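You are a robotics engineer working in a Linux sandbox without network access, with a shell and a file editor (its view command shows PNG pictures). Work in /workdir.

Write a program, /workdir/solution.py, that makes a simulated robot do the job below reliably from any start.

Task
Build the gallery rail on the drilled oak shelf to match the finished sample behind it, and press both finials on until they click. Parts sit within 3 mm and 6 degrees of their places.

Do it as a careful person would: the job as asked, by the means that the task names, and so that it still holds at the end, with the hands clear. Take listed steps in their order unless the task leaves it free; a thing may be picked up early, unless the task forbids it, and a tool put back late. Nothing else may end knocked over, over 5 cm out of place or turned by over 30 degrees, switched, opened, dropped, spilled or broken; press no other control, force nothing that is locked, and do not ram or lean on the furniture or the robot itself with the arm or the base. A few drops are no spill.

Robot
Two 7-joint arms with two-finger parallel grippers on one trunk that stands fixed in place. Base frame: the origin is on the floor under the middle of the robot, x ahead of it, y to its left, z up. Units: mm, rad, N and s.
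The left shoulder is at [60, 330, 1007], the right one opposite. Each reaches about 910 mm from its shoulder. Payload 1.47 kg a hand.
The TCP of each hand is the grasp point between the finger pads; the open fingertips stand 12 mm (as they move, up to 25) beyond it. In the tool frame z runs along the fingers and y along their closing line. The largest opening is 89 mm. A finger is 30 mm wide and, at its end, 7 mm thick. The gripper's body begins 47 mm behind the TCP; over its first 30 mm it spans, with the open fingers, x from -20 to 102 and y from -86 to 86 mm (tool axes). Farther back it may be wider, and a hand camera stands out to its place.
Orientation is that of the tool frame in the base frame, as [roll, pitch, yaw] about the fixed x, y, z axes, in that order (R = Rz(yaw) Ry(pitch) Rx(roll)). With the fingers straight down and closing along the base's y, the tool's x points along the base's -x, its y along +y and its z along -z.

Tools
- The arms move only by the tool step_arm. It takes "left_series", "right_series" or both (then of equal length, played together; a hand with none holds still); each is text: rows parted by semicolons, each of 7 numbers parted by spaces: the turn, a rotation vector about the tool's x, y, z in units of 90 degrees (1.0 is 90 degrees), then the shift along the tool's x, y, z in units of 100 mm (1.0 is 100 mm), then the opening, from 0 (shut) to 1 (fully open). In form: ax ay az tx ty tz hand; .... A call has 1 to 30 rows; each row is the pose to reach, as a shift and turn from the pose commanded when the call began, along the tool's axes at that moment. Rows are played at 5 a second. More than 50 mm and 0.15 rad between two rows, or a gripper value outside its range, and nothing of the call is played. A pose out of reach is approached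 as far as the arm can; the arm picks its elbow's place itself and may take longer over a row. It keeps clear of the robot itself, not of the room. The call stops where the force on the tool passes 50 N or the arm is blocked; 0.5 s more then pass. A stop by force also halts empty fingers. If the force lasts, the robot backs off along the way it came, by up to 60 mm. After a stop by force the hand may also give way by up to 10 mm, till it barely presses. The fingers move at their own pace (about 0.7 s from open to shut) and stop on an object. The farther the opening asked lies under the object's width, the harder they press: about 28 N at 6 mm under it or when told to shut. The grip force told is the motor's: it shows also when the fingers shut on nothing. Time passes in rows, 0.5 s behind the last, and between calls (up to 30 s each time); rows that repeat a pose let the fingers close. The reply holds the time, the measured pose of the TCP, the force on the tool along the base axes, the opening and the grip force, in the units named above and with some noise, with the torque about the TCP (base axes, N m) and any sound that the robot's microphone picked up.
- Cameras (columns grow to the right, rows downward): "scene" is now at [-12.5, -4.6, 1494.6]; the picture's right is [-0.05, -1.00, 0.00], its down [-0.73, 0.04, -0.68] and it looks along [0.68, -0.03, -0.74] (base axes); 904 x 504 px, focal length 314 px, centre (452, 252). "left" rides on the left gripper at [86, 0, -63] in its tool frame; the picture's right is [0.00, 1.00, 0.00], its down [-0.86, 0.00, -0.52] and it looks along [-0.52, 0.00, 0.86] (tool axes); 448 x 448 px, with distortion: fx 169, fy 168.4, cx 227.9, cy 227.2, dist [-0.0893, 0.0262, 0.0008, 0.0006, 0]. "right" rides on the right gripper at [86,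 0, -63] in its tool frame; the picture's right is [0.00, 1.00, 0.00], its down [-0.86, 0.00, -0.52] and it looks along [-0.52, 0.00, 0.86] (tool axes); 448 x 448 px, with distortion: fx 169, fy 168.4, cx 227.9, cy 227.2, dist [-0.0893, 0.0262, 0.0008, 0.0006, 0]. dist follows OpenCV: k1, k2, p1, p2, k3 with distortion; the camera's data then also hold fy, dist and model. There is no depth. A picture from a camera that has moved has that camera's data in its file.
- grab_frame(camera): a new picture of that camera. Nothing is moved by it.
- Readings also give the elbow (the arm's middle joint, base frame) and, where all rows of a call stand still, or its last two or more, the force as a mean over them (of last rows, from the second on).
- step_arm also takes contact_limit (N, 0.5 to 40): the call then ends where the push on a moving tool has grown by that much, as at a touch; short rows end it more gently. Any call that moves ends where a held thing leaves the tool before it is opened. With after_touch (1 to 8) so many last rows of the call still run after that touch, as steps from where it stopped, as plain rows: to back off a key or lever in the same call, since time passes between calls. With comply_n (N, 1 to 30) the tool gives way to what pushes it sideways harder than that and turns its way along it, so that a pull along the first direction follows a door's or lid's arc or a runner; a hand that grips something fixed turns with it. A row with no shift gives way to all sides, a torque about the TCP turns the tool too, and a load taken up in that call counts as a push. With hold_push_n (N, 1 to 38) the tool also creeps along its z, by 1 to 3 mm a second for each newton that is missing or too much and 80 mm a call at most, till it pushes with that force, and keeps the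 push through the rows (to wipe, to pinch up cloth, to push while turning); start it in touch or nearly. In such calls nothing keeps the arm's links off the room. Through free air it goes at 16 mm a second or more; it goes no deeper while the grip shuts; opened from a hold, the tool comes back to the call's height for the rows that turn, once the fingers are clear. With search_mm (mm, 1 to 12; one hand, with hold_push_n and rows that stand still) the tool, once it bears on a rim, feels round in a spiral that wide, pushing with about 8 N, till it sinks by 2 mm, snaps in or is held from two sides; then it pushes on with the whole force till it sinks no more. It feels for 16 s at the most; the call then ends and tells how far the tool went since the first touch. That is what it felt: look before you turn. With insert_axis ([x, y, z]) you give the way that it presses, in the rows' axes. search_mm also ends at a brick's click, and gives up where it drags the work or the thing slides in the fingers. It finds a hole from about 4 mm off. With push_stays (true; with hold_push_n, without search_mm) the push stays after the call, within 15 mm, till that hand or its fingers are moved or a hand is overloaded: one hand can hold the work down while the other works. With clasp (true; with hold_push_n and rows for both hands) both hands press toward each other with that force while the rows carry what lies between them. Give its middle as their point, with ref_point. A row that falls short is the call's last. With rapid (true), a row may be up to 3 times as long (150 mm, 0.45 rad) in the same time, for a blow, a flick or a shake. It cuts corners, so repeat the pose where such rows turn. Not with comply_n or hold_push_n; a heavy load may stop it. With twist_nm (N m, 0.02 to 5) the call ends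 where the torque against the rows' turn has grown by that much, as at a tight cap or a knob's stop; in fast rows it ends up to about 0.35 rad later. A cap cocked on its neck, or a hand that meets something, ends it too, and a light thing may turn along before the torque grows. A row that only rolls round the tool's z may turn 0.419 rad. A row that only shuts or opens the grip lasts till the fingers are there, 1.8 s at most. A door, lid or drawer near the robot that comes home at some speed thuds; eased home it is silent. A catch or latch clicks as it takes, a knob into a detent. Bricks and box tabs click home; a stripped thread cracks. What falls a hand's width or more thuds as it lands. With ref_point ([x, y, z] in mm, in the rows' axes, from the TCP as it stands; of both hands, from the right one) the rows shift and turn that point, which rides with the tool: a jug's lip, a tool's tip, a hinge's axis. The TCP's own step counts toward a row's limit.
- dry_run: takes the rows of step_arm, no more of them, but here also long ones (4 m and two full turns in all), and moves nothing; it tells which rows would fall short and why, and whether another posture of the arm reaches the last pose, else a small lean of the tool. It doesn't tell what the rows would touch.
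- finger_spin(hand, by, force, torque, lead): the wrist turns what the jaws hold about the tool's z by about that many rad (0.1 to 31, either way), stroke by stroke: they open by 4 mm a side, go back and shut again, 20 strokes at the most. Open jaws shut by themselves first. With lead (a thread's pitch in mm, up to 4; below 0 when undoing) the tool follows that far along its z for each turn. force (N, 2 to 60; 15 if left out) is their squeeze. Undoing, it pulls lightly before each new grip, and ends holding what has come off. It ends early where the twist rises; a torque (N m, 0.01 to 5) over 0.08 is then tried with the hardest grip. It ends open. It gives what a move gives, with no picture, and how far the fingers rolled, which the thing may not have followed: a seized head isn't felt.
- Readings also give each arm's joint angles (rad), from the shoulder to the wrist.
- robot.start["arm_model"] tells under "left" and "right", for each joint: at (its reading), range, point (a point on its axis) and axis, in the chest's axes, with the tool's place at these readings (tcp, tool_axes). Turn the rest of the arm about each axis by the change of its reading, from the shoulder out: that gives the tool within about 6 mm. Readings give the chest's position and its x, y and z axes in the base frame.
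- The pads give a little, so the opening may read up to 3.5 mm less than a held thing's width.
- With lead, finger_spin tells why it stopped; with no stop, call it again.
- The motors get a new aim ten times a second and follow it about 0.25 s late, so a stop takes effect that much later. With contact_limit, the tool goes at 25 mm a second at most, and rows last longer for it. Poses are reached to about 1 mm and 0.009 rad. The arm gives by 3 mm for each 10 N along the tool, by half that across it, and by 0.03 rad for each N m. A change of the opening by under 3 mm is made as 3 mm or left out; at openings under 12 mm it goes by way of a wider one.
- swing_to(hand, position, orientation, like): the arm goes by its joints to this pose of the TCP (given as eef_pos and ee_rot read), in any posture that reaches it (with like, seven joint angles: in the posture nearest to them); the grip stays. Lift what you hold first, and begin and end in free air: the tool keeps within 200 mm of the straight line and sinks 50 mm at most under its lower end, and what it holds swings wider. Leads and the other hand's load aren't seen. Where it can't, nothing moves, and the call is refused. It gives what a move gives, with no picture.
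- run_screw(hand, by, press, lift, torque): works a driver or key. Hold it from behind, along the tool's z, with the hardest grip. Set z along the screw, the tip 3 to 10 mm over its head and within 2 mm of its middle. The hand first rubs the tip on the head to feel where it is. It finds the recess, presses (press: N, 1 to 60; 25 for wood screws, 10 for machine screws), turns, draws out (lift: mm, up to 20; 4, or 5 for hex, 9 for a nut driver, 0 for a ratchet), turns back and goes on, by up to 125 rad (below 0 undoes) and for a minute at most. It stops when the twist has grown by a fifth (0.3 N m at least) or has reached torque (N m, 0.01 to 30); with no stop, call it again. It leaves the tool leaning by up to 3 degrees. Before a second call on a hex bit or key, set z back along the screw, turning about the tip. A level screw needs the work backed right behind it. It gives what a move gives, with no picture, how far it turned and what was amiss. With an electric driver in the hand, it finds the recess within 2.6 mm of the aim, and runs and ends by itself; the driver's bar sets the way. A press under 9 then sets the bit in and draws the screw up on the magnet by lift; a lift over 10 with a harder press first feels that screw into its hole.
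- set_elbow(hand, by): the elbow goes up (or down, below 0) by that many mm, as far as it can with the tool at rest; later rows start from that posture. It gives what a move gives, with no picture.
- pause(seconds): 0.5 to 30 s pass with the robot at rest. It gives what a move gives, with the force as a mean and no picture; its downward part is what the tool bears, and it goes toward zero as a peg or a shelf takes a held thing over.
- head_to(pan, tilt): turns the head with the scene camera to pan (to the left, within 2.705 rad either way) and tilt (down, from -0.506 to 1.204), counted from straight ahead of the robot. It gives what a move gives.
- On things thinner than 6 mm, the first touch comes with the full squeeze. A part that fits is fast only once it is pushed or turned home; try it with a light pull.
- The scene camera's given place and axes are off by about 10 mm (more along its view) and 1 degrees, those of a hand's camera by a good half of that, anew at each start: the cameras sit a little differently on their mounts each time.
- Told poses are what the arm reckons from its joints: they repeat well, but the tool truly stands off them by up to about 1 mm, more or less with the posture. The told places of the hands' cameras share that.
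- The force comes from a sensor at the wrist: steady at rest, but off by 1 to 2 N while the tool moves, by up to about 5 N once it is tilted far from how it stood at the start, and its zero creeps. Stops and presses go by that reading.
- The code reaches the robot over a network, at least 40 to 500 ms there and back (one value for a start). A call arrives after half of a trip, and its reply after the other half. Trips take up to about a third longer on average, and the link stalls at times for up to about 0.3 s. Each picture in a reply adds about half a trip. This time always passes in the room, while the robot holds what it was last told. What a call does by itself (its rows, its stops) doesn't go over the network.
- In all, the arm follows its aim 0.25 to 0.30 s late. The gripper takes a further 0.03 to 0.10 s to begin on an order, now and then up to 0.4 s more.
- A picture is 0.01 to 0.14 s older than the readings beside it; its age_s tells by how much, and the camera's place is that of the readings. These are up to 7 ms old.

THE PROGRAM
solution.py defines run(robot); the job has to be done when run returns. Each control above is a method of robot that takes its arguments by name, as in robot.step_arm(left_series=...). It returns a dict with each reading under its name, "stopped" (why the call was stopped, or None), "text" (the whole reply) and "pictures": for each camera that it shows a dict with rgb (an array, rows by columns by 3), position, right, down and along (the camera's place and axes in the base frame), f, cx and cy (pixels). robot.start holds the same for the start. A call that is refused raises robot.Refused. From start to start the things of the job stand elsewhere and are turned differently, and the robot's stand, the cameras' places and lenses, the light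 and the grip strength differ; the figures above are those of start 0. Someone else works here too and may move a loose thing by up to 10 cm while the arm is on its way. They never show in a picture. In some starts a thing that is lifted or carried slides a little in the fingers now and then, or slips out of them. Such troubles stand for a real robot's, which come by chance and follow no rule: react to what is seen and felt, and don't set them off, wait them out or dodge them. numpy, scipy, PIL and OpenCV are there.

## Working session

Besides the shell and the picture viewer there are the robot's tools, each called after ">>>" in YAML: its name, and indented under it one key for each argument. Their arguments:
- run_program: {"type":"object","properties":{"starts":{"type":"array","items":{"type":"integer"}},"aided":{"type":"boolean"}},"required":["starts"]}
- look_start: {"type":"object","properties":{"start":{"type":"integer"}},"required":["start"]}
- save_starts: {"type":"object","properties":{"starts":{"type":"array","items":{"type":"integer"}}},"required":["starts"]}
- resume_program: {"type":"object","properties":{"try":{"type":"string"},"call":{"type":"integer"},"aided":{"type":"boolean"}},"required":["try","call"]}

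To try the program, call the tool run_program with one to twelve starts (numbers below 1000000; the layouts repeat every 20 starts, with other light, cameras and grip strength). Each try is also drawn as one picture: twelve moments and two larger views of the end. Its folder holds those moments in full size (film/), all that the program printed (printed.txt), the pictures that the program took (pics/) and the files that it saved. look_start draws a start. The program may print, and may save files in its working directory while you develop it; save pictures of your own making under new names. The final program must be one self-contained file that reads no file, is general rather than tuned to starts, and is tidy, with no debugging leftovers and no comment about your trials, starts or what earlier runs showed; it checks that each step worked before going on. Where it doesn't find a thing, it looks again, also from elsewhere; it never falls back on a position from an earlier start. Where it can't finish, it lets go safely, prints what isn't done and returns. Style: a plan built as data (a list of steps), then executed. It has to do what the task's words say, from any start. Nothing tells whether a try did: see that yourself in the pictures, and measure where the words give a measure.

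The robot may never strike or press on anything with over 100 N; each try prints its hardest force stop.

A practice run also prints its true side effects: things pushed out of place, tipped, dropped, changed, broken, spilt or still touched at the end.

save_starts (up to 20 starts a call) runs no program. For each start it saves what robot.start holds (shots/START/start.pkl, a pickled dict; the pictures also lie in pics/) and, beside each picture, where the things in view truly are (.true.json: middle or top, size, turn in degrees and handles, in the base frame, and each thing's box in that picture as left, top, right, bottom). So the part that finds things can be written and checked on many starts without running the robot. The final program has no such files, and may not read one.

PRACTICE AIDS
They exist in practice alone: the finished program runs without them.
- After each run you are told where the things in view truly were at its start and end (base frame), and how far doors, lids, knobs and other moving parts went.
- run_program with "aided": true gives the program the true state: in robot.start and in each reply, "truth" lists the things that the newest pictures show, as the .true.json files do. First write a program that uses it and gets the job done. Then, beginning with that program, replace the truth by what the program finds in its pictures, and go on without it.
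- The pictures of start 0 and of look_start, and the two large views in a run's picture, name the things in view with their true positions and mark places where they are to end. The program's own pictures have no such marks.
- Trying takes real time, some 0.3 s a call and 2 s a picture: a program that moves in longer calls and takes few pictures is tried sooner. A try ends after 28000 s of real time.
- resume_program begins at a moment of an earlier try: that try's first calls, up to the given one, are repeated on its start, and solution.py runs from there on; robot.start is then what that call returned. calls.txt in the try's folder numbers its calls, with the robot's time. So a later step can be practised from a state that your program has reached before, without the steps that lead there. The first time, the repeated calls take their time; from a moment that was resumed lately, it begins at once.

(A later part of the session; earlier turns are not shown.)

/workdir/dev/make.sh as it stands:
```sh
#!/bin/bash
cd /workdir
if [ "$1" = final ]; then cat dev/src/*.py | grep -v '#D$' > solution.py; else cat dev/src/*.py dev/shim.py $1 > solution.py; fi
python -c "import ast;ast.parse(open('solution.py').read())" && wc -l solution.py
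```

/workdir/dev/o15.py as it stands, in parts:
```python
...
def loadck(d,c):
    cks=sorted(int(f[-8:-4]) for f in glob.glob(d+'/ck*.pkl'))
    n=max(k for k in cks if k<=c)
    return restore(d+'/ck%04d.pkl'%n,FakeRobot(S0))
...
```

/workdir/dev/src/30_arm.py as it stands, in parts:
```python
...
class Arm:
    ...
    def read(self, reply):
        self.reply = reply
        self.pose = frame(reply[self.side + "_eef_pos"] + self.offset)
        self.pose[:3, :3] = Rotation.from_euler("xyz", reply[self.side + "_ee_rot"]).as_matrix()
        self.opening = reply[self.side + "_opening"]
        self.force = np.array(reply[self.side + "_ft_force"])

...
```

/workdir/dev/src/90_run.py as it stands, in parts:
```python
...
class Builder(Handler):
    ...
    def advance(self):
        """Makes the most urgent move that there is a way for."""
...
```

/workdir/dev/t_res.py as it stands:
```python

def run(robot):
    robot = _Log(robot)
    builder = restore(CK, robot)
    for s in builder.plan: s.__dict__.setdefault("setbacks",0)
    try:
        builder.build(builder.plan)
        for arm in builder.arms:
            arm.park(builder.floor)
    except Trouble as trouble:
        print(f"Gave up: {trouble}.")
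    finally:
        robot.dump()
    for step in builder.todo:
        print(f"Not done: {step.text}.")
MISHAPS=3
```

```bash
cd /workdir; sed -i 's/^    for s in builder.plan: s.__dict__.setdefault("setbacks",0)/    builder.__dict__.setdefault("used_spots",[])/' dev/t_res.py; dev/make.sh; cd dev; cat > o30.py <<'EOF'
exec(open('/workdir/dev/o15.py').read().split("if __name__")[0])
for d,c in (('204',398),('207',659)):
    b=loadck('/workdir/runs/033_start'+d,c); b.used_spots=[]
    class Stop(Exception): pass
    def pick(*a): raise Stop
    b.pick=pick
    t0=time.time()
    try: b.advance()
    except Stop: pass
    print(time.time()-t0)
EOF
python o30.py
```

```text
1957 solution.py
===== clear away 1.12 right [ 707.24 -354.82  746.94] [-4.58  0.05  0.01] grip [-30.     0.    27.09] 36.00 -> [ 635.   -325.    746.87] [-60.  -0.   0.]
8.106065511703491
===== clear away 2.66 right [ 551.29 -153.18  749.13] [29.71  0.03  0.  ] grip [-17.8    0.    11.75] 39.50 -> [ 555.   -150.    749.13] [60. -0.  0.]
7.492385149002075
```

>>> run_program:
  starts: [204,207,209,215,217,223,230,234,245,252,256,258]
  aided: true

```text
start 204: the program ran to its end; ended at 1133 s after 608 calls; force stops 0; side effects: none; picture: runs/034_start204/film.png
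truly, at the start (base frame, mm): drilled oak shelf middle [745.0, -60.0, 751.0], turned -90.0 degrees; turned spindle middle [676.0, 321.0, 781.0], turned -90.0 degrees; turned spindle middle [676.0, 285.0, 781.0], turned -90.0 degrees; turned spindle middle [676.0, 249.0, 781.0], turned -90.0 degrees; turned spindle middle [676.0, 213.0, 781.0], turned -90.0 degrees; turned spindle middle [724.0, 321.0, 781.0], turned -90.0 degrees; turned spindle middle [724.0, 285.0, 781.0], turned -90.0 degrees; turned spindle middle [724.0, 249.0, 781.0], turned -90.0 degrees; turned spindle middle [724.0, 213.0, 781.0], turned -90.0 degrees; dark corner post middle [676.0, 357.0, 788.0], turned -90.0 degrees; short top rail middle [707.0, -355.0, 747.0], turned -95.0 degrees; dark corner post middle [724.0, 357.0, 788.0], turned -90.0 degrees; short top rail middle [726.0, -436.0, 747.0], turned -85.0 degrees; long top rail middle [586.0, -122.0, 747.0], turned 74.0 degrees; dark finial middle [556.0, -357.0, 752.0], turned -90.0 degrees; dark finial middle [559.0, -401.0, 752.0], turned -94.0 degrees
truly, at the end (base frame, mm): drilled oak shelf middle [745.0, -60.0, 751.0], turned -90.0 degrees; turned spindle middle [683.0, -168.0, 784.0], turned -70.0 degrees; turned spindle middle [683.0, -96.0, 784.0], turned -120.0 degrees; turned spindle middle [683.0, 48.0, 784.0], turned -49.0 degrees; turned spindle middle [683.0, -24.0, 784.0], turned -60.0 degrees; dark corner post middle [683.0, -240.0, 791.0], turned -78.0 degrees; short top rail middle [745.0, 120.0, 814.0], turned -90.0 degrees; dark corner post middle [683.0, 120.0, 791.0], turned -110.0 degrees; short top rail middle [745.0, -240.0, 814.0], turned -90.0 degrees; long top rail middle [683.0, -60.0, 814.0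], turned 90.0 degrees; dark finial middle [683.0, 120.0, 833.0], turned 7.0 degrees; dark finial middle [683.0, -240.0, 833.0], turned 16.0 degrees

start 207: the program ran to its end; ended at 1111 s after 655 calls; force stops 0; side effects: none; picture: runs/034_start207/film.png
truly, at the start (base frame, mm): drilled oak shelf middle [718.0, -48.0, 751.0], turned -96.0 degrees; turned spindle middle [676.0, 371.0, 781.0], turned -90.0 degrees; turned spindle middle [676.0, 335.0, 781.0], turned -90.0 degrees; turned spindle middle [676.0, 299.0, 781.0], turned -90.0 degrees; turned spindle middle [676.0, 263.0, 781.0], turned -90.0 degrees; turned spindle middle [724.0, 371.0, 781.0], turned -90.0 degrees; turned spindle middle [724.0, 335.0, 781.0], turned -90.0 degrees; turned spindle middle [724.0, 299.0, 781.0], turned -90.0 degrees; turned spindle middle [724.0, 263.0, 781.0], turned -90.0 degrees; dark corner post middle [676.0, 407.0, 788.0], turned -90.0 degrees; short top rail middle [688.0, -297.0, 747.0], turned -90.0 degrees; dark corner post middle [724.0, 407.0, 788.0], turned -90.0 degrees; short top rail middle [700.0, -360.0, 747.0], turned -100.0 degrees; long top rail middle [543.0, 1.0, 747.0], turned 89.0 degrees; dark finial middle [575.0, -236.0, 749.0], turned -30.0 degrees; dark finial middle [575.0, -291.0, 752.0], turned -106.0 degrees
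truly, at the end (base frame, mm): drilled oak shelf middle [718.0, -48.0, 751.0], turned -96.0 degrees; turned spindle middle [660.0, -6.0, 784.0], turned -115.0 degrees; turned spindle middle [653.0, -77.0, 784.0], turned -174.0 degrees; turned spindle middle [645.0, -149.0, 784.0], turned -174.0 degrees; turned spindle middle [736.0, 131.0, 784.0], turned -166.0 degrees; turned spindle middle [796.0, 125.0, 784.0], turned -155.0 degrees; turned spindle middle [667.0, 66.0, 784.0], turned -162.0 degrees; dark corner post middle [638.0, -221.0, 791.0], turned -83.0 degrees; short top rail middle [736.0, 131.0, 814.0], turned -96.0 degrees; dark corner post middle [674.0, 137.0, 791.0], turned -116.0 degrees; short top rail middle [700.0, -227.0, 814.0], turned -96.0 degrees; long top rail middle [656.0, -41.0, 814.0], turned 84.0 degrees; dark finial middle [674.0, 137.0, 833.0], turned 115.0 degrees; dark finial middle [638.0, -221.0, 833.0], turned -117.0 degrees
Mishap: the short rail slipped out of the fingers.
Mishap: the short rail slipped out of the fingers.

start 209: the program ran to its end; ended at 954 s after 586 calls; force stops 0; side effects: none; picture: runs/034_start209/film.png
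truly, at the start (base frame, mm): drilled oak shelf middle [745.0, -10.0, 751.0], turned -90.0 degrees; turned spindle middle [676.0, 371.0, 781.0], turned -90.0 degrees; turned spindle middle [676.0, 335.0, 781.0], turned -90.0 degrees; turned spindle middle [676.0, 299.0, 781.0], turned -90.0 degrees; turned spindle middle [676.0, 263.0, 781.0], turned -90.0 degrees; turned spindle middle [724.0, 371.0, 781.0], turned -90.0 degrees; turned spindle middle [724.0, 335.0, 781.0], turned -90.0 degrees; turned spindle middle [724.0, 299.0, 781.0], turned -90.0 degrees; turned spindle middle [724.0, 263.0, 781.0], turned -90.0 degrees; dark corner post middle [676.0, 407.0, 788.0], turned -90.0 degrees; short top rail middle [767.0, -294.0, 747.0], turned -86.0 degrees; dark corner post middle [724.0, 407.0, 788.0], turned -90.0 degrees; short top rail middle [696.0, -412.0, 747.0], turned -53.0 degrees; long top rail middle [605.0, -53.0, 747.0], turned -81.0 degrees; dark finial middle [571.0, -299.0, 752.0], turned -57.0 degrees; dark finial middle [527.0, -287.0, 752.0], turned -85.0 degrees
truly, at the end (base frame, mm): drilled oak shelf middle [745.0, -10.0, 751.0], turned -90.0 degrees; turned spindle middle [683.0, 26.0, 784.0], turned -120.0 degrees; turned spindle middle [683.0, -46.0, 784.0], turned -168.0 degrees; turned spindle middle [683.0, -118.0, 784.0], turned -179.0 degrees; turned spindle middle [745.0, 170.0, 784.0], turned -160.0 degrees; turned spindle middle [805.0, 170.0, 784.0], turned -149.0 degrees; turned spindle middle [683.0, 98.0, 784.0], turned -159.0 degrees; dark corner post middle [683.0, -190.0, 791.0], turned -79.0 degrees; short top rail middle [745.0, -190.0, 814.0], turned -90.0 degrees; dark corner post middle [683.0, 170.0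, 791.0], turned -110.0 degrees; short top rail middle [745.0, 170.0, 814.0], turned -90.0 degrees; long top rail middle [683.0, -10.0, 814.0], turned -90.0 degrees; dark finial middle [683.0, -190.0, 833.0], turned 20.0 degrees; dark finial middle [683.0, 170.0, 833.0], turned -65.0 degrees

start 215: the program ran to its end; ended at 1392 s after 764 calls; force stops 0; side effects: none; picture: runs/034_start215/film.png
truly, at the start (base frame, mm): drilled oak shelf middle [755.0, 97.0, 751.0], turned -89.0 degrees; turned spindle middle [676.0, 471.0, 781.0], turned -90.0 degrees; turned spindle middle [676.0, 435.0, 781.0], turned -90.0 degrees; turned spindle middle [676.0, 399.0, 781.0], turned -90.0 degrees; turned spindle middle [676.0, 363.0, 781.0], turned -90.0 degrees; turned spindle middle [724.0, 471.0, 781.0], turned -90.0 degrees; turned spindle middle [724.0, 435.0, 781.0], turned -90.0 degrees; turned spindle middle [724.0, 399.0, 781.0], turned -90.0 degrees; turned spindle middle [724.0, 363.0, 781.0], turned -90.0 degrees; dark corner post middle [676.0, 507.0, 788.0], turned -90.0 degrees; short top rail middle [744.0, -197.0, 747.0], turned -75.0 degrees; dark corner post middle [724.0, 507.0, 788.0], turned -90.0 degrees; short top rail middle [724.0, -281.0, 747.0], turned -72.0 degrees; long top rail middle [560.0, 93.0, 747.0], turned -100.0 degrees; dark finial middle [598.0, -180.0, 749.0], turned -134.0 degrees; dark finial middle [566.0, -235.0, 752.0], turned -95.0 degrees
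truly, at the end (base frame, mm): drilled oak shelf middle [755.0, 97.0, 751.0], turned -89.0 degrees; turned spindle middle [811.0, 278.0, 784.0], turned -110.0 degrees; turned spindle middle [691.0, 204.0, 784.0], turned -148.0 degrees; turned spindle middle [692.0, 132.0, 784.0], turned -158.0 degrees; turned spindle middle [694.0, 60.0, 784.0], turned -158.0 degrees; turned spindle middle [751.0, 277.0, 784.0], turned -159.0 degrees; turned spindle middle [695.0, -12.0, 784.0], turned -168.0 degrees; dark corner post middle [696.0, -84.0, 791.0], turned -63.0 degrees; short top rail middle [758.0, -83.0, 814.0], turned -89.0 degrees; dark corner post middle [689.0, 276.0, 791.0], turned -107.0 degrees; short top rail middle [751.0, 277.0, 814.0], turned -89.0 degrees; long top rail middle [693.0, 96.0, 814.0], turned 91.0 degrees; dark finial middle [689.0, 276.0, 833.0], turned 134.0 degrees; dark finial middle [696.0, -84.0, 833.0], turned -73.0 degrees
Mishap: the long rail slipped out of the fingers.

start 217: the program ran to its end; ended at 1144 s after 610 calls; force stops 0; side effects: none; picture: runs/034_start217/film.png
truly, at the start (base frame, mm): drilled oak shelf middle [745.0, 40.0, 751.0], turned -90.0 degrees; turned spindle middle [676.0, 421.0, 781.0], turned -90.0 degrees; turned spindle middle [676.0, 385.0, 781.0], turned -90.0 degrees; turned spindle middle [676.0, 349.0, 781.0], turned -90.0 degrees; turned spindle middle [676.0, 313.0, 781.0], turned -90.0 degrees; turned spindle middle [724.0, 421.0, 781.0], turned -90.0 degrees; turned spindle middle [724.0, 385.0, 781.0], turned -90.0 degrees; turned spindle middle [724.0, 349.0, 781.0], turned -90.0 degrees; turned spindle middle [724.0, 313.0, 781.0], turned -90.0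 degrees; dark corner post middle [676.0, 457.0, 788.0], turned -90.0 degrees; short top rail middle [723.0, -244.0, 747.0], turned -79.0 degrees; dark corner post middle [724.0, 457.0, 788.0], turned -90.0 degrees; short top rail middle [720.0, -326.0, 747.0], turned -73.0 degrees; long top rail middle [595.0, 153.0, 747.0], turned -102.0 degrees; dark finial middle [541.0, -156.0, 749.0], turned 74.0 degrees; dark finial middle [533.0, -213.0, 752.0], turned -92.0 degrees
truly, at the end (base frame, mm): drilled oak shelf middle [745.0, 40.0, 751.0], turned -90.0 degrees; turned spindle middle [745.0, 220.0, 784.0], turned -160.0 degrees; turned spindle middle [805.0, 220.0, 784.0], turned -149.0 degrees; turned spindle middle [683.0, -68.0, 784.0], turned -169.0 degrees; turned spindle middle [683.0, 148.0, 784.0], turned -158.0 degrees; turned spindle middle [683.0, 76.0, 784.0], turned -159.0 degrees; turned spindle middle [683.0, 4.0, 784.0], turned -169.0 degrees; dark corner post middle [683.0, 220.0, 791.0], turned -110.0 degrees; short top rail middle [745.0, -140.0, 814.0], turned -90.0 degrees; dark corner post middle [683.0, -140.0, 791.0], turned -120.0 degrees; short top rail middle [745.0, 220.0, 814.0], turned -90.0 degrees; long top rail middle [683.0, 40.0, 814.0], turned -90.0 degrees; dark finial middle [683.0, 220.0, 833.0], turned -159.0 degrees; dark finial middle [683.0, -140.0, 833.0], turned -68.0 degrees

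start 223: the program ran to its end; ended at 997 s after 562 calls; force stops 0; side effects: none; picture: runs/034_start223/film.png
truly, at the start (base frame, mm): drilled oak shelf middle [729.0, -3.0, 751.0], turned 99.0 degrees; turned spindle middle [676.0, 421.0, 781.0], turned -90.0 degrees; turned spindle middle [676.0, 385.0, 781.0], turned -90.0 degrees; turned spindle middle [676.0, 349.0, 781.0], turned -90.0 degrees; turned spindle middle [676.0, 313.0, 781.0], turned -90.0 degrees; turned spindle middle [724.0, 421.0, 781.0], turned -90.0 degrees; turned spindle middle [724.0, 385.0, 781.0], turned -90.0 degrees; turned spindle middle [724.0, 349.0, 781.0], turned -90.0 degrees; turned spindle middle [724.0, 313.0, 781.0], turned -90.0 degrees; dark corner post middle [676.0, 457.0, 788.0], turned -90.0 degrees; short top rail middle [739.0, -263.0, 747.0], turned -91.0 degrees; dark corner post middle [724.0, 457.0, 788.0], turned -90.0 degrees; short top rail middle [763.0, -344.0, 747.0], turned -60.0 degrees; long top rail middle [551.0, -8.0, 747.0], turned -100.0 degrees; dark finial middle [556.0, -226.0, 752.0], turned -85.0 degrees; dark finial middle [554.0, -267.0, 752.0], turned -83.0 degrees
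truly, at the end (base frame, mm): drilled oak shelf middle [729.0, -3.0, 751.0], turned 99.0 degrees; turned spindle middle [643.0, 166.0, 784.0], turned -113.0 degrees; turned spindle middle [774.0, 113.0, 784.0], turned -161.0 degrees; turned spindle middle [785.0, 42.0, 784.0], turned -160.0 degrees; turned spindle middle [697.0, -190.0, 784.0], turned 169.0 degrees; turned spindle middle [702.0, 175.0, 784.0], turned -113.0 degrees; turned spindle middle [796.0, -30.0, 784.0], turned 177.0 degrees; turned spindle middle [806.0, -101.0, 784.0], turned 157.0 degrees; turned spindle middle [756.0, -181.0, 784.0], turned -161.0 degrees; dark corner post middle [817.0, -172.0, 791.0], turned 172.0 degrees; short top rail middle [755.0, -181.0, 814.0], turned 98.0 degrees; dark corner post middle [764.0, 184.0, 791.0], turned 177.0 degrees; short top rail middle [702.0, 175.0, 814.0], turned 99.0 degrees; long top rail middle [790.0, 6.0, 814.0], turned -81.0 degrees; dark finial middle [764.0, 184.0, 833.0], turned -68.0 degrees; dark finial middle [817.0, -172.0, 833.0], turned -119.0 degrees

start 230: the program ran to its end; ended at 1084 s after 601 calls; force stops 0; side effects: none; picture: runs/034_start230/film.png
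truly, at the start (base frame, mm): drilled oak shelf middle [762.0, 59.0, 751.0], turned 83.0 degrees; turned spindle middle [676.0, 421.0, 781.0], turned -90.0 degrees; turned spindle middle [676.0, 385.0, 781.0], turned -90.0 degrees; turned spindle middle [676.0, 349.0, 781.0], turned -90.0 degrees; turned spindle middle [676.0, 313.0, 781.0], turned -90.0 degrees; turned spindle middle [724.0, 421.0, 781.0], turned -90.0 degrees; turned spindle middle [724.0, 385.0, 781.0], turned -90.0 degrees; turned spindle middle [724.0, 349.0, 781.0], turned -90.0 degrees; turned spindle middle [724.0, 313.0, 781.0], turned -90.0 degrees; dark corner post middle [676.0, 457.0, 788.0], turned -90.0 degrees; short top rail middle [741.0, -253.0, 747.0], turned -102.0 degrees; dark corner post middle [724.0, 457.0, 788.0], turned -90.0 degrees; short top rail middle [704.0, -343.0, 747.0], turned -95.0 degrees; long top rail middle [570.0, 107.0, 747.0], turned -93.0 degrees; dark finial middle [586.0, -249.0, 752.0], turned -66.0 degrees; dark finial middle [547.0, -208.0, 752.0], turned -105.0 degrees
truly, at the end (base frame, mm): drilled oak shelf middle [762.0, 59.0, 751.0], turned 83.0 degrees; turned spindle middle [836.0, 158.0, 784.0], turned -155.0 degrees; turned spindle middle [827.0, 86.0, 784.0], turned -156.0 degrees; turned spindle middle [809.0, -56.0, 784.0], turned -167.0 degrees; turned spindle middle [739.0, -120.0, 784.0], turned 173.0 degrees; turned spindle middle [725.0, 244.0, 784.0], turned -109.0 degrees; turned spindle middle [784.0, 237.0, 784.0], turned -145.0 degrees; turned spindle middle [819.0, 15.0, 784.0], turned -166.0 degrees; turned spindle middle [679.0, -112.0, 784.0], turned -175.0 degrees; short top rail middle [739.0, -120.0, 814.0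], turned 83.0 degrees; dark corner post middle [845.0, 229.0, 791.0], turned -174.0 degrees; short top rail middle [784.0, 237.0, 814.0], turned 83.0 degrees; long top rail middle [823.0, 51.0, 814.0], turned 83.0 degrees; dark finial middle [845.0, 229.0, 833.0], turned 2.0 degrees; dark finial middle [800.0, -128.0, 833.0], turned -67.0 degrees

start 234: the program ran to its end; ended at 2891 s after 1449 calls; force stops 0; side effects: none; picture: runs/034_start234/film.png
truly, at the start (base frame, mm): drilled oak shelf middle [767.0, 3.0, 751.0], turned 100.0 degrees; turned spindle middle [676.0, 371.0, 781.0], turned -90.0 degrees; turned spindle middle [676.0, 335.0, 781.0], turned -90.0 degrees; turned spindle middle [676.0, 299.0, 781.0], turned -90.0 degrees; turned spindle middle [676.0, 263.0, 781.0], turned -90.0 degrees; turned spindle middle [724.0, 371.0, 781.0], turned -90.0 degrees; turned spindle middle [724.0, 335.0, 781.0], turned -90.0 degrees; turned spindle middle [724.0, 299.0, 781.0], turned -90.0 degrees; turned spindle middle [724.0, 263.0, 781.0], turned -90.0 degrees; dark corner post middle [676.0, 407.0, 788.0], turned -90.0 degrees; short top rail middle [749.0, -309.0, 747.0], turned -92.0 degrees; dark corner post middle [724.0, 407.0, 788.0], turned -90.0 degrees; short top rail middle [725.0, -376.0, 747.0], turned -91.0 degrees; long top rail middle [564.0, -8.0, 747.0], turned -98.0 degrees; dark finial middle [595.0, -256.0, 752.0], turned -71.0 degrees; dark finial middle [580.0, -339.0, 752.0], turned -121.0 degrees
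truly, at the end (base frame, mm): drilled oak shelf middle [767.0, 3.0, 751.0], turned 100.0 degrees; turned spindle middle [741.0, -185.0, 784.0], turned -81.0 degrees; turned spindle middle [822.0, 49.0, 784.0], turned -65.0 degrees; turned spindle middle [848.0, -92.0, 784.0], turned -150.0 degrees; turned spindle middle [735.0, 180.0, 784.0], turned -95.0 degrees; turned spindle middle [676.0, 169.0, 784.0], turned -157.0 degrees; turned spindle middle [809.0, 121.0, 784.0], turned -157.0 degrees; turned spindle middle [835.0, -21.0, 784.0], turned -155.0 degrees; short top rail middle [767.0, 305.0, 747.0], turned 177.0 degrees; dark corner post middle [686.0, 219.0, 750.0], turned -85.0 degrees; short top rail middle [800.0, -174.0, 814.0], turned 100.0 degrees; long top rail middle [806.0, 13.0, 817.0], turned -92.0 degrees; dark finial middle [606.0, 205.0, 752.0], turned -71.0 degrees; dark finial middle [580.0, -339.0, 752.0], turned -121.0 degrees
Mishap: the fingers did not get hold of the short rail.
Mishap: the long rail stands proud.
Mishap: the long rail does not sit in the fingers as it should.
Mishap: the finial has shifted in the fingers.
Mishap: the finial has shifted in the fingers.
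Mishap: the finial has shifted in the fingers.
Mishap: the finial has shifted in the fingers.
Mishap: the finial has shifted in the fingers.
Mishap: the finial has shifted in the fingers.
Mishap: the finial has shifted in the fingers.
Mishap: the finial has shifted in the fingers.
Mishap: the finial has shifted in the fingers.
Mishap: the finial has shifted in the fingers.
Mishap: the finial has shifted in the fingers.
Mishap: the finial has shifted in the fingers.
Not done: set a finial on its post.
Not done: press a finial home.
Not done: set a finial on its post.
Not done: press a finial home.
Not done: press a short rail down.
Not done: press a short rail down.

start 245: the program ran to its end; ended at 1004 s after 624 calls; force stops 0; side effects: none; picture: runs/034_start245/film.png
truly, at the start (base frame, mm): drilled oak shelf middle [745.0, -10.0, 751.0], turned -90.0 degrees; turned spindle middle [676.0, 371.0, 781.0], turned -90.0 degrees; turned spindle middle [676.0, 335.0, 781.0], turned -90.0 degrees; turned spindle middle [676.0, 299.0, 781.0], turned -90.0 degrees; turned spindle middle [676.0, 263.0, 781.0], turned -90.0 degrees; turned spindle middle [724.0, 371.0, 781.0], turned -90.0 degrees; turned spindle middle [724.0, 335.0, 781.0], turned -90.0 degrees; turned spindle middle [724.0, 299.0, 781.0], turned -90.0 degrees; turned spindle middle [724.0, 263.0, 781.0], turned -90.0 degrees; dark corner post middle [676.0, 407.0, 788.0], turned -90.0 degrees; short top rail middle [734.0, -303.0, 747.0], turned 95.0 degrees; dark corner post middle [724.0, 407.0, 788.0], turned -90.0 degrees; short top rail middle [762.0, -400.0, 747.0], turned -96.0 degrees; long top rail middle [562.0, 50.0, 747.0], turned -103.0 degrees;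 dark finial middle [546.0, -184.0, 752.0], turned -93.0 degrees; dark finial middle [568.0, -327.0, 752.0], turned -93.0 degrees
truly, at the end (base frame, mm): drilled oak shelf middle [745.0, -10.0, 751.0], turned -90.0 degrees; turned spindle middle [683.0, 26.0, 784.0], turned -120.0 degrees; turned spindle middle [683.0, -46.0, 784.0], turned -169.0 degrees; turned spindle middle [683.0, -118.0, 784.0], turned -178.0 degrees; turned spindle middle [745.0, 170.0, 784.0], turned -160.0 degrees; turned spindle middle [805.0, 170.0, 784.0], turned -149.0 degrees; turned spindle middle [683.0, 98.0, 784.0], turned -159.0 degrees; dark corner post middle [683.0, -190.0, 791.0], turned -79.0 degrees; short top rail middle [745.0, 170.0, 814.0], turned -90.0 degrees; dark corner post middle [683.0, 170.0, 791.0], turned -109.0 degrees; short top rail middle [745.0, -191.0, 814.0], turned -90.0 degrees; long top rail middle [683.0, -10.0, 814.0], turned -90.0 degrees; dark finial middle [683.0, 170.0, 833.0], turned -89.0 degrees; dark finial middle [683.0, -190.0, 833.0], turned 13.0 degrees
Mishap: the finial did not stay where it was put.

start 252: the program ran to its end; ended at 1123 s after 586 calls; force stops 0; side effects: none; picture: runs/034_start252/film.png
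truly, at the start (base frame, mm): drilled oak shelf middle [745.0, -60.0, 751.0], turned -90.0 degrees; turned spindle middle [676.0, 321.0, 781.0], turned -90.0 degrees; turned spindle middle [676.0, 285.0, 781.0], turned -90.0 degrees; turned spindle middle [676.0, 249.0, 781.0], turned -90.0 degrees; turned spindle middle [676.0, 213.0, 781.0], turned -90.0 degrees; turned spindle middle [724.0, 321.0, 781.0], turned -90.0 degrees; turned spindle middle [724.0, 285.0, 781.0], turned -90.0 degrees; turned spindle middle [724.0, 249.0, 781.0], turned -90.0 degrees; turned spindle middle [724.0, 213.0, 781.0], turned -90.0 degrees; dark corner post middle [676.0, 357.0, 788.0], turned -90.0 degrees; short top rail middle [729.0, -355.0, 747.0], turned -89.0 degrees; dark corner post middle [724.0, 357.0, 788.0], turned -90.0 degrees; short top rail middle [744.0, -434.0, 747.0], turned -100.0 degrees; long top rail middle [571.0, 13.0, 747.0], turned -98.0 degrees; dark finial middle [616.0, -241.0, 752.0], turned -77.0 degrees; dark finial middle [574.0, -308.0, 749.0], turned -23.0 degrees
truly, at the end (base frame, mm): drilled oak shelf middle [745.0, -60.0, 751.0], turned -90.0 degrees; turned spindle middle [683.0, -168.0, 784.0], turned -71.0 degrees; turned spindle middle [683.0, -96.0, 784.0], turned -120.0 degrees; turned spindle middle [745.0, 120.0, 784.0], turned -170.0 degrees; turned spindle middle [805.0, 120.0, 784.0], turned -159.0 degrees; turned spindle middle [683.0, 48.0, 784.0], turned -49.0 degrees; turned spindle middle [683.0, -24.0, 784.0], turned -59.0 degrees; dark corner post middle [683.0, -240.0, 791.0], turned -79.0 degrees; short top rail middle [745.0, 120.0, 814.0], turned -90.0 degrees; dark corner post middle [683.0, 120.0, 791.0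], turned -110.0 degrees; short top rail middle [745.0, -240.0, 814.0], turned -90.0 degrees; long top rail middle [683.0, -60.0, 814.0], turned -90.0 degrees; dark finial middle [683.0, -240.0, 833.0], turned 1.0 degrees; dark finial middle [683.0, 120.0, 833.0], turned 122.0 degrees

start 256: the program ran to its end; ended at 1701 s after 781 calls; force stops 0; side effects: none; picture: runs/034_start256/film.png
truly, at the start (base frame, mm): drilled oak shelf middle [745.0, -10.0, 751.0], turned -90.0 degrees; turned spindle middle [676.0, 371.0, 781.0], turned -90.0 degrees; turned spindle middle [676.0, 335.0, 781.0], turned -90.0 degrees; turned spindle middle [676.0, 299.0, 781.0], turned -90.0 degrees; turned spindle middle [676.0, 263.0, 781.0], turned -90.0 degrees; turned spindle middle [724.0, 371.0, 781.0], turned -90.0 degrees; turned spindle middle [724.0, 335.0, 781.0], turned -90.0 degrees; turned spindle middle [724.0, 299.0, 781.0], turned -90.0 degrees; turned spindle middle [724.0, 263.0, 781.0], turned -90.0 degrees; dark corner post middle [676.0, 407.0, 788.0], turned -90.0 degrees; short top rail middle [766.0, -270.0, 747.0], turned -94.0 degrees; dark corner post middle [724.0, 407.0, 788.0], turned -90.0 degrees; short top rail middle [710.0, -369.0, 747.0], turned -120.0 degrees; long top rail middle [547.0, 13.0, 747.0], turned -94.0 degrees; dark finial middle [529.0, -223.0, 752.0], turned -102.0 degrees; dark finial middle [597.0, -378.0, 749.0], turned -146.0 degrees
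truly, at the end (base frame, mm): drilled oak shelf middle [745.0, -10.0, 751.0], turned -90.0 degrees; turned spindle middle [683.0, 26.0, 784.0], turned -120.0 degrees; turned spindle middle [683.0, -46.0, 784.0], turned -167.0 degrees; turned spindle middle [683.0, -118.0, 784.0], turned -179.0 degrees; turned spindle middle [745.0, 170.0, 784.0], turned -160.0 degrees; turned spindle middle [805.0, 170.0, 784.0], turned -150.0 degrees; turned spindle middle [683.0, 98.0, 784.0], turned -160.0 degrees; dark corner post middle [683.0, -190.0, 791.0], turned -78.0 degrees; short top rail middle [745.0, -190.0, 814.0], turned -90.0 degrees; dark corner post middle [683.0, 170.0, 791.0], turned -112.0 degrees; short top rail middle [745.0, 170.0, 814.0], turned -90.0 degrees; long top rail middle [683.0, -10.0, 814.0], turned -90.0 degrees; dark finial middle [683.0, -190.0, 833.0], turned 5.0 degrees; dark finial middle [683.0, 170.0, 833.0], turned 123.0 degrees
Mishap: the short rail slipped out of the fingers.
Mishap: no way to lay a short rail.
Mishap: no way to lay a short rail.
Mishap: no way to lay a short rail.

start 258: the program ran to its end; ended at 1128 s after 591 calls; force stops 0; side effects: none; picture: runs/034_start258/film.png
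truly, at the start (base frame, mm): drilled oak shelf middle [745.0, -60.0, 751.0], turned -90.0 degrees; turned spindle middle [676.0, 321.0, 781.0], turned -90.0 degrees; turned spindle middle [676.0, 285.0, 781.0], turned -90.0 degrees; turned spindle middle [676.0, 249.0, 781.0], turned -90.0 degrees; turned spindle middle [676.0, 213.0, 781.0], turned -90.0 degrees; turned spindle middle [724.0, 321.0, 781.0], turned -90.0 degrees; turned spindle middle [724.0, 285.0, 781.0], turned -90.0 degrees; turned spindle middle [724.0, 249.0, 781.0], turned -90.0 degrees; turned spindle middle [724.0, 213.0, 781.0], turned -90.0 degrees; dark corner post middle [676.0, 357.0, 788.0], turned -90.0 degrees; short top rail middle [717.0, -336.0, 747.0], turned -69.0 degrees; dark corner post middle [724.0, 357.0, 788.0], turned -90.0 degrees; short top rail middle [770.0, -422.0, 747.0], turned -96.0 degrees; long top rail middle [589.0, -18.0, 747.0], turned -91.0 degrees; dark finial middle [538.0, -353.0, 749.0], turned -4.0 degrees; dark finial middle [609.0, -376.0, 749.0], turned 28.0 degrees
truly, at the end (base frame, mm): drilled oak shelf middle [745.0, -60.0, 751.0], turned -90.0 degrees; turned spindle middle [683.0, -168.0, 784.0], turned -70.0 degrees; turned spindle middle [683.0, -96.0, 784.0], turned -120.0 degrees; turned spindle middle [745.0, 120.0, 784.0], turned -170.0 degrees; turned spindle middle [805.0, 120.0, 784.0], turned -159.0 degrees; turned spindle middle [683.0, 48.0, 784.0], turned -50.0 degrees; turned spindle middle [683.0, -24.0, 784.0], turned -60.0 degrees; dark corner post middle [683.0, -240.0, 791.0], turned -79.0 degrees; short top rail middle [745.0, 120.0, 814.0], turned -90.0 degrees; dark corner post middle [683.0, 120.0, 791.0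], turned -110.0 degrees; short top rail middle [745.0, -240.0, 814.0], turned -90.0 degrees; long top rail middle [683.0, -60.0, 814.0], turned -90.0 degrees; dark finial middle [683.0, 120.0, 833.0], turned 110.0 degrees; dark finial middle [683.0, -240.0, 833.0], turned 159.0 degrees
```

```bash
cd /workdir; cp -r dev/src dev/src_v6; grep -n "=====\|TROUBLE" runs/034_start234/log.txt | sed 's/  */ /g' | cut -c1-175 | sed -n 10,45p
```

```text
125:[c319 v63 t660] ===== stand a spindle 0.12 left [724.43 335.12 781.48] [49.84 12. 0. ] grip [-3.35 -3.99 57.5 ] 29.00 -> [675.6 169.07 784.46] [-9.73 12. 0.03]
137:[c346 v67 t709] ===== stand a spindle 0.00 left [724.17 370.7 781.48] [-0.09 12. 0. ] grip [-5.21 0. 57.5 ] 29.00 -> [734.04 179.82 784.47] [-9.66 12. 0.03]
149:[c374 v71 t758] ===== lay a short rail 4.45 right [ 748.81 -309.35 747.6 ] [-2.46 15.03 0.01] grip [-36.49 0. 30.12] 36.00 -> [736.51 70.25 768.52] [10.33 15. -0.03]
157:[c395 v74 t804] ===== lay a short rail 2.32 left [736.25 70.19 768.52] [-169.81 -0. 0.03] grip [-10. -0. 27.09] 36.00 -> [734.85 179.69 814.47] [10.19 0. -0.03]
166:[c418 v77 t861] ===== lay a short rail 4.98 right [ 723.95 -375.85 747.64] [ -1.38 -14.93 0.01] grip [-23.51 0. 30.12] 36.00 -> [761.67 -71.46 768.6 ] [-169.71 -15. 0.03]
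169:[c427 v78 t879] TROUBLE the fingers did not get hold of the short rail
178:[c457 v90 t941] ===== clear away 1.14 right [ 788.45 -402.22 747.68] [-1.4 15.1 -0. ] grip [ 3.51 0. 30.12] 36.00 -> [ 615. -425. 747.56] [-120. 15. 0.]
182:[c475 v94 t985] ===== lay a short rail 0.24 right [ 615.2 -424.67 747.58] [59.81 15.02 0. ] grip [16.49 0. 30.12] 36.00 -> [ 798.94 -174.45 814.65] [10.2 15. -0.03]
190:[c500 v97 t1034] ===== lay the long rail 3.38 left [564.55 -6.77 747.98] [-98.3 44.86 -0.01] grip [115.14 -0. 30.35] 36.00 -> [828.91 13.73 814.56] [-79.89 45.03 0. ]
204:[c540 v100 t1113] TROUBLE the long rail stands proud
209:[c564 v109 t1157] ===== lay the long rail 2.46 left [827.86 13.7 814.56] [-79.73 0.04 35. ] grip [72. 8.66 19.36] 36.00 -> [827.86 13.7 814.56] [-79.73 0.04 35. ]
270:[c667 v113 t1328] TROUBLE the long rail does not sit in the fingers as it should
278:[c701 v125 t1399] ===== turn over right [-0. 1. -0.] 0.30
284:[c727 v129 t1463] ===== lay the long rail 3.20 left [576.35 1.13 747.74] [-89.92 45.06 -0.01] grip [115.14 -0. 30.35] 36.00 -> [828.1 14.03 814.56] [-79.65 45.03 0. ]
307:[c781 v132 t1564] ===== set a finial on its post 0.38 left [ 594.9 -256.34 753.28] [-46.24 20.02 0. ] grip [ 4.9 -5.83 30.71] 35.00 -> [795.36 190.8 833.22] [-49.67 20. 0.
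314:[c799 v135 t1603] TROUBLE the finial has shifted in the fingers
324:[c841 v150 t1684] ===== set a finial on its post 0.47 left [605.82 190.36 753.31] [-68.81 20. -0. ] grip [ 7.59 -0. 30.72] 35.00 -> [795.51 191.13 833.22] [-49.66 20. 0.03
330:[c857 v153 t1718] TROUBLE the finial has shifted in the fingers
338:[c893 v165 t1788] ===== set a finial on its post 0.46 left [603.43 190.04 752.96] [37.96 20.01 0.01] grip [-5.82 -4.89 30.71] 35.00 -> [796.11 191.25 833.22] [-49.81 20. 0
344:[c916 v168 t1834] TROUBLE the finial has shifted in the fingers
356:[c964 v186 t1928] ===== set a finial on its post 0.47 left [605.83 202.6 753.36] [-67.78 20. -0.02] grip [ 6.59 3.78 30.72] 35.00 -> [795.66 190.98 833.22] [-49.72 20. 0.0
362:[c980 v189 t1962] TROUBLE the finial has shifted in the fingers
370:[c1016 v201 t2033] ===== set a finial on its post 0.47 left [601.15 190.62 753.47] [-68.56 20.01 0. ] grip [-3.8 6.59 30.71] 35.00 -> [796.36 191.17 833.22] [-49.81 20. 0.
376:[c1032 v204 t2066] TROUBLE the finial has shifted in the fingers
386:[c1074 v219 t2147] ===== set a finial on its post 0.46 left [604.08 189.58 753.92] [-64.94 19.99 -0.01] grip [ 6.56 -3.81 30.72] 35.00 -> [796.09 190.8 833.22] [-49.77 20.
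392:[c1091 v222 t2183] TROUBLE the finial has shifted in the fingers
406:[c1145 v243 t2283] ===== set a finial on its post 0.47 left [603.09 189.37 752.86] [38.48 19.99 0. ] grip [ 6.57 -3.79 30.72] 35.00 -> [795.8 190.5 833.22] [-49.73 20. 0.0
412:[c1162 v246 t2318] TROUBLE the finial has shifted in the fingers
420:[c1198 v258 t2389] ===== set a finial on its post 0.47 left [608.34 200.34 752.9 ] [-67.2 19.98 -0. ] grip [ 5.8 -4.88 30.72] 35.00 -> [795.98 191.17 833.22] [-49.78 20. 0
428:[c1215 v261 t2424] TROUBLE the finial has shifted in the fingers
436:[c1251 v273 t2495] ===== set a finial on its post 0.46 left [603.61 190.14 753.72] [38.15 19.99 0.01] grip [ 6.58 -3.78 30.72] 35.00 -> [795.92 191.11 833.22] [-49.79 20. 
442:[c1267 v276 t2529] TROUBLE the finial has shifted in the fingers
454:[c1315 v294 t2621] ===== set a finial on its post 0.47 left [606.78 201.13 753.11] [-67.07 19.98 0.01] grip [-0.01 -7.58 30.72] 35.00 -> [795.59 190.58 833.22] [-49.74 20.
461:[c1336 v297 t2662] TROUBLE the finial has shifted in the fingers
469:[c1372 v309 t2732] ===== set a finial on its post 0.46 left [603.6 189.05 752.71] [-66.89 19.99 -0.01] grip [ 7.48 1.31 30.72] 35.00 -> [795.65 190.91 833.22] [-49.71 20. 
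475:[c1388 v312 t2765] TROUBLE the finial has shifted in the fingers
```

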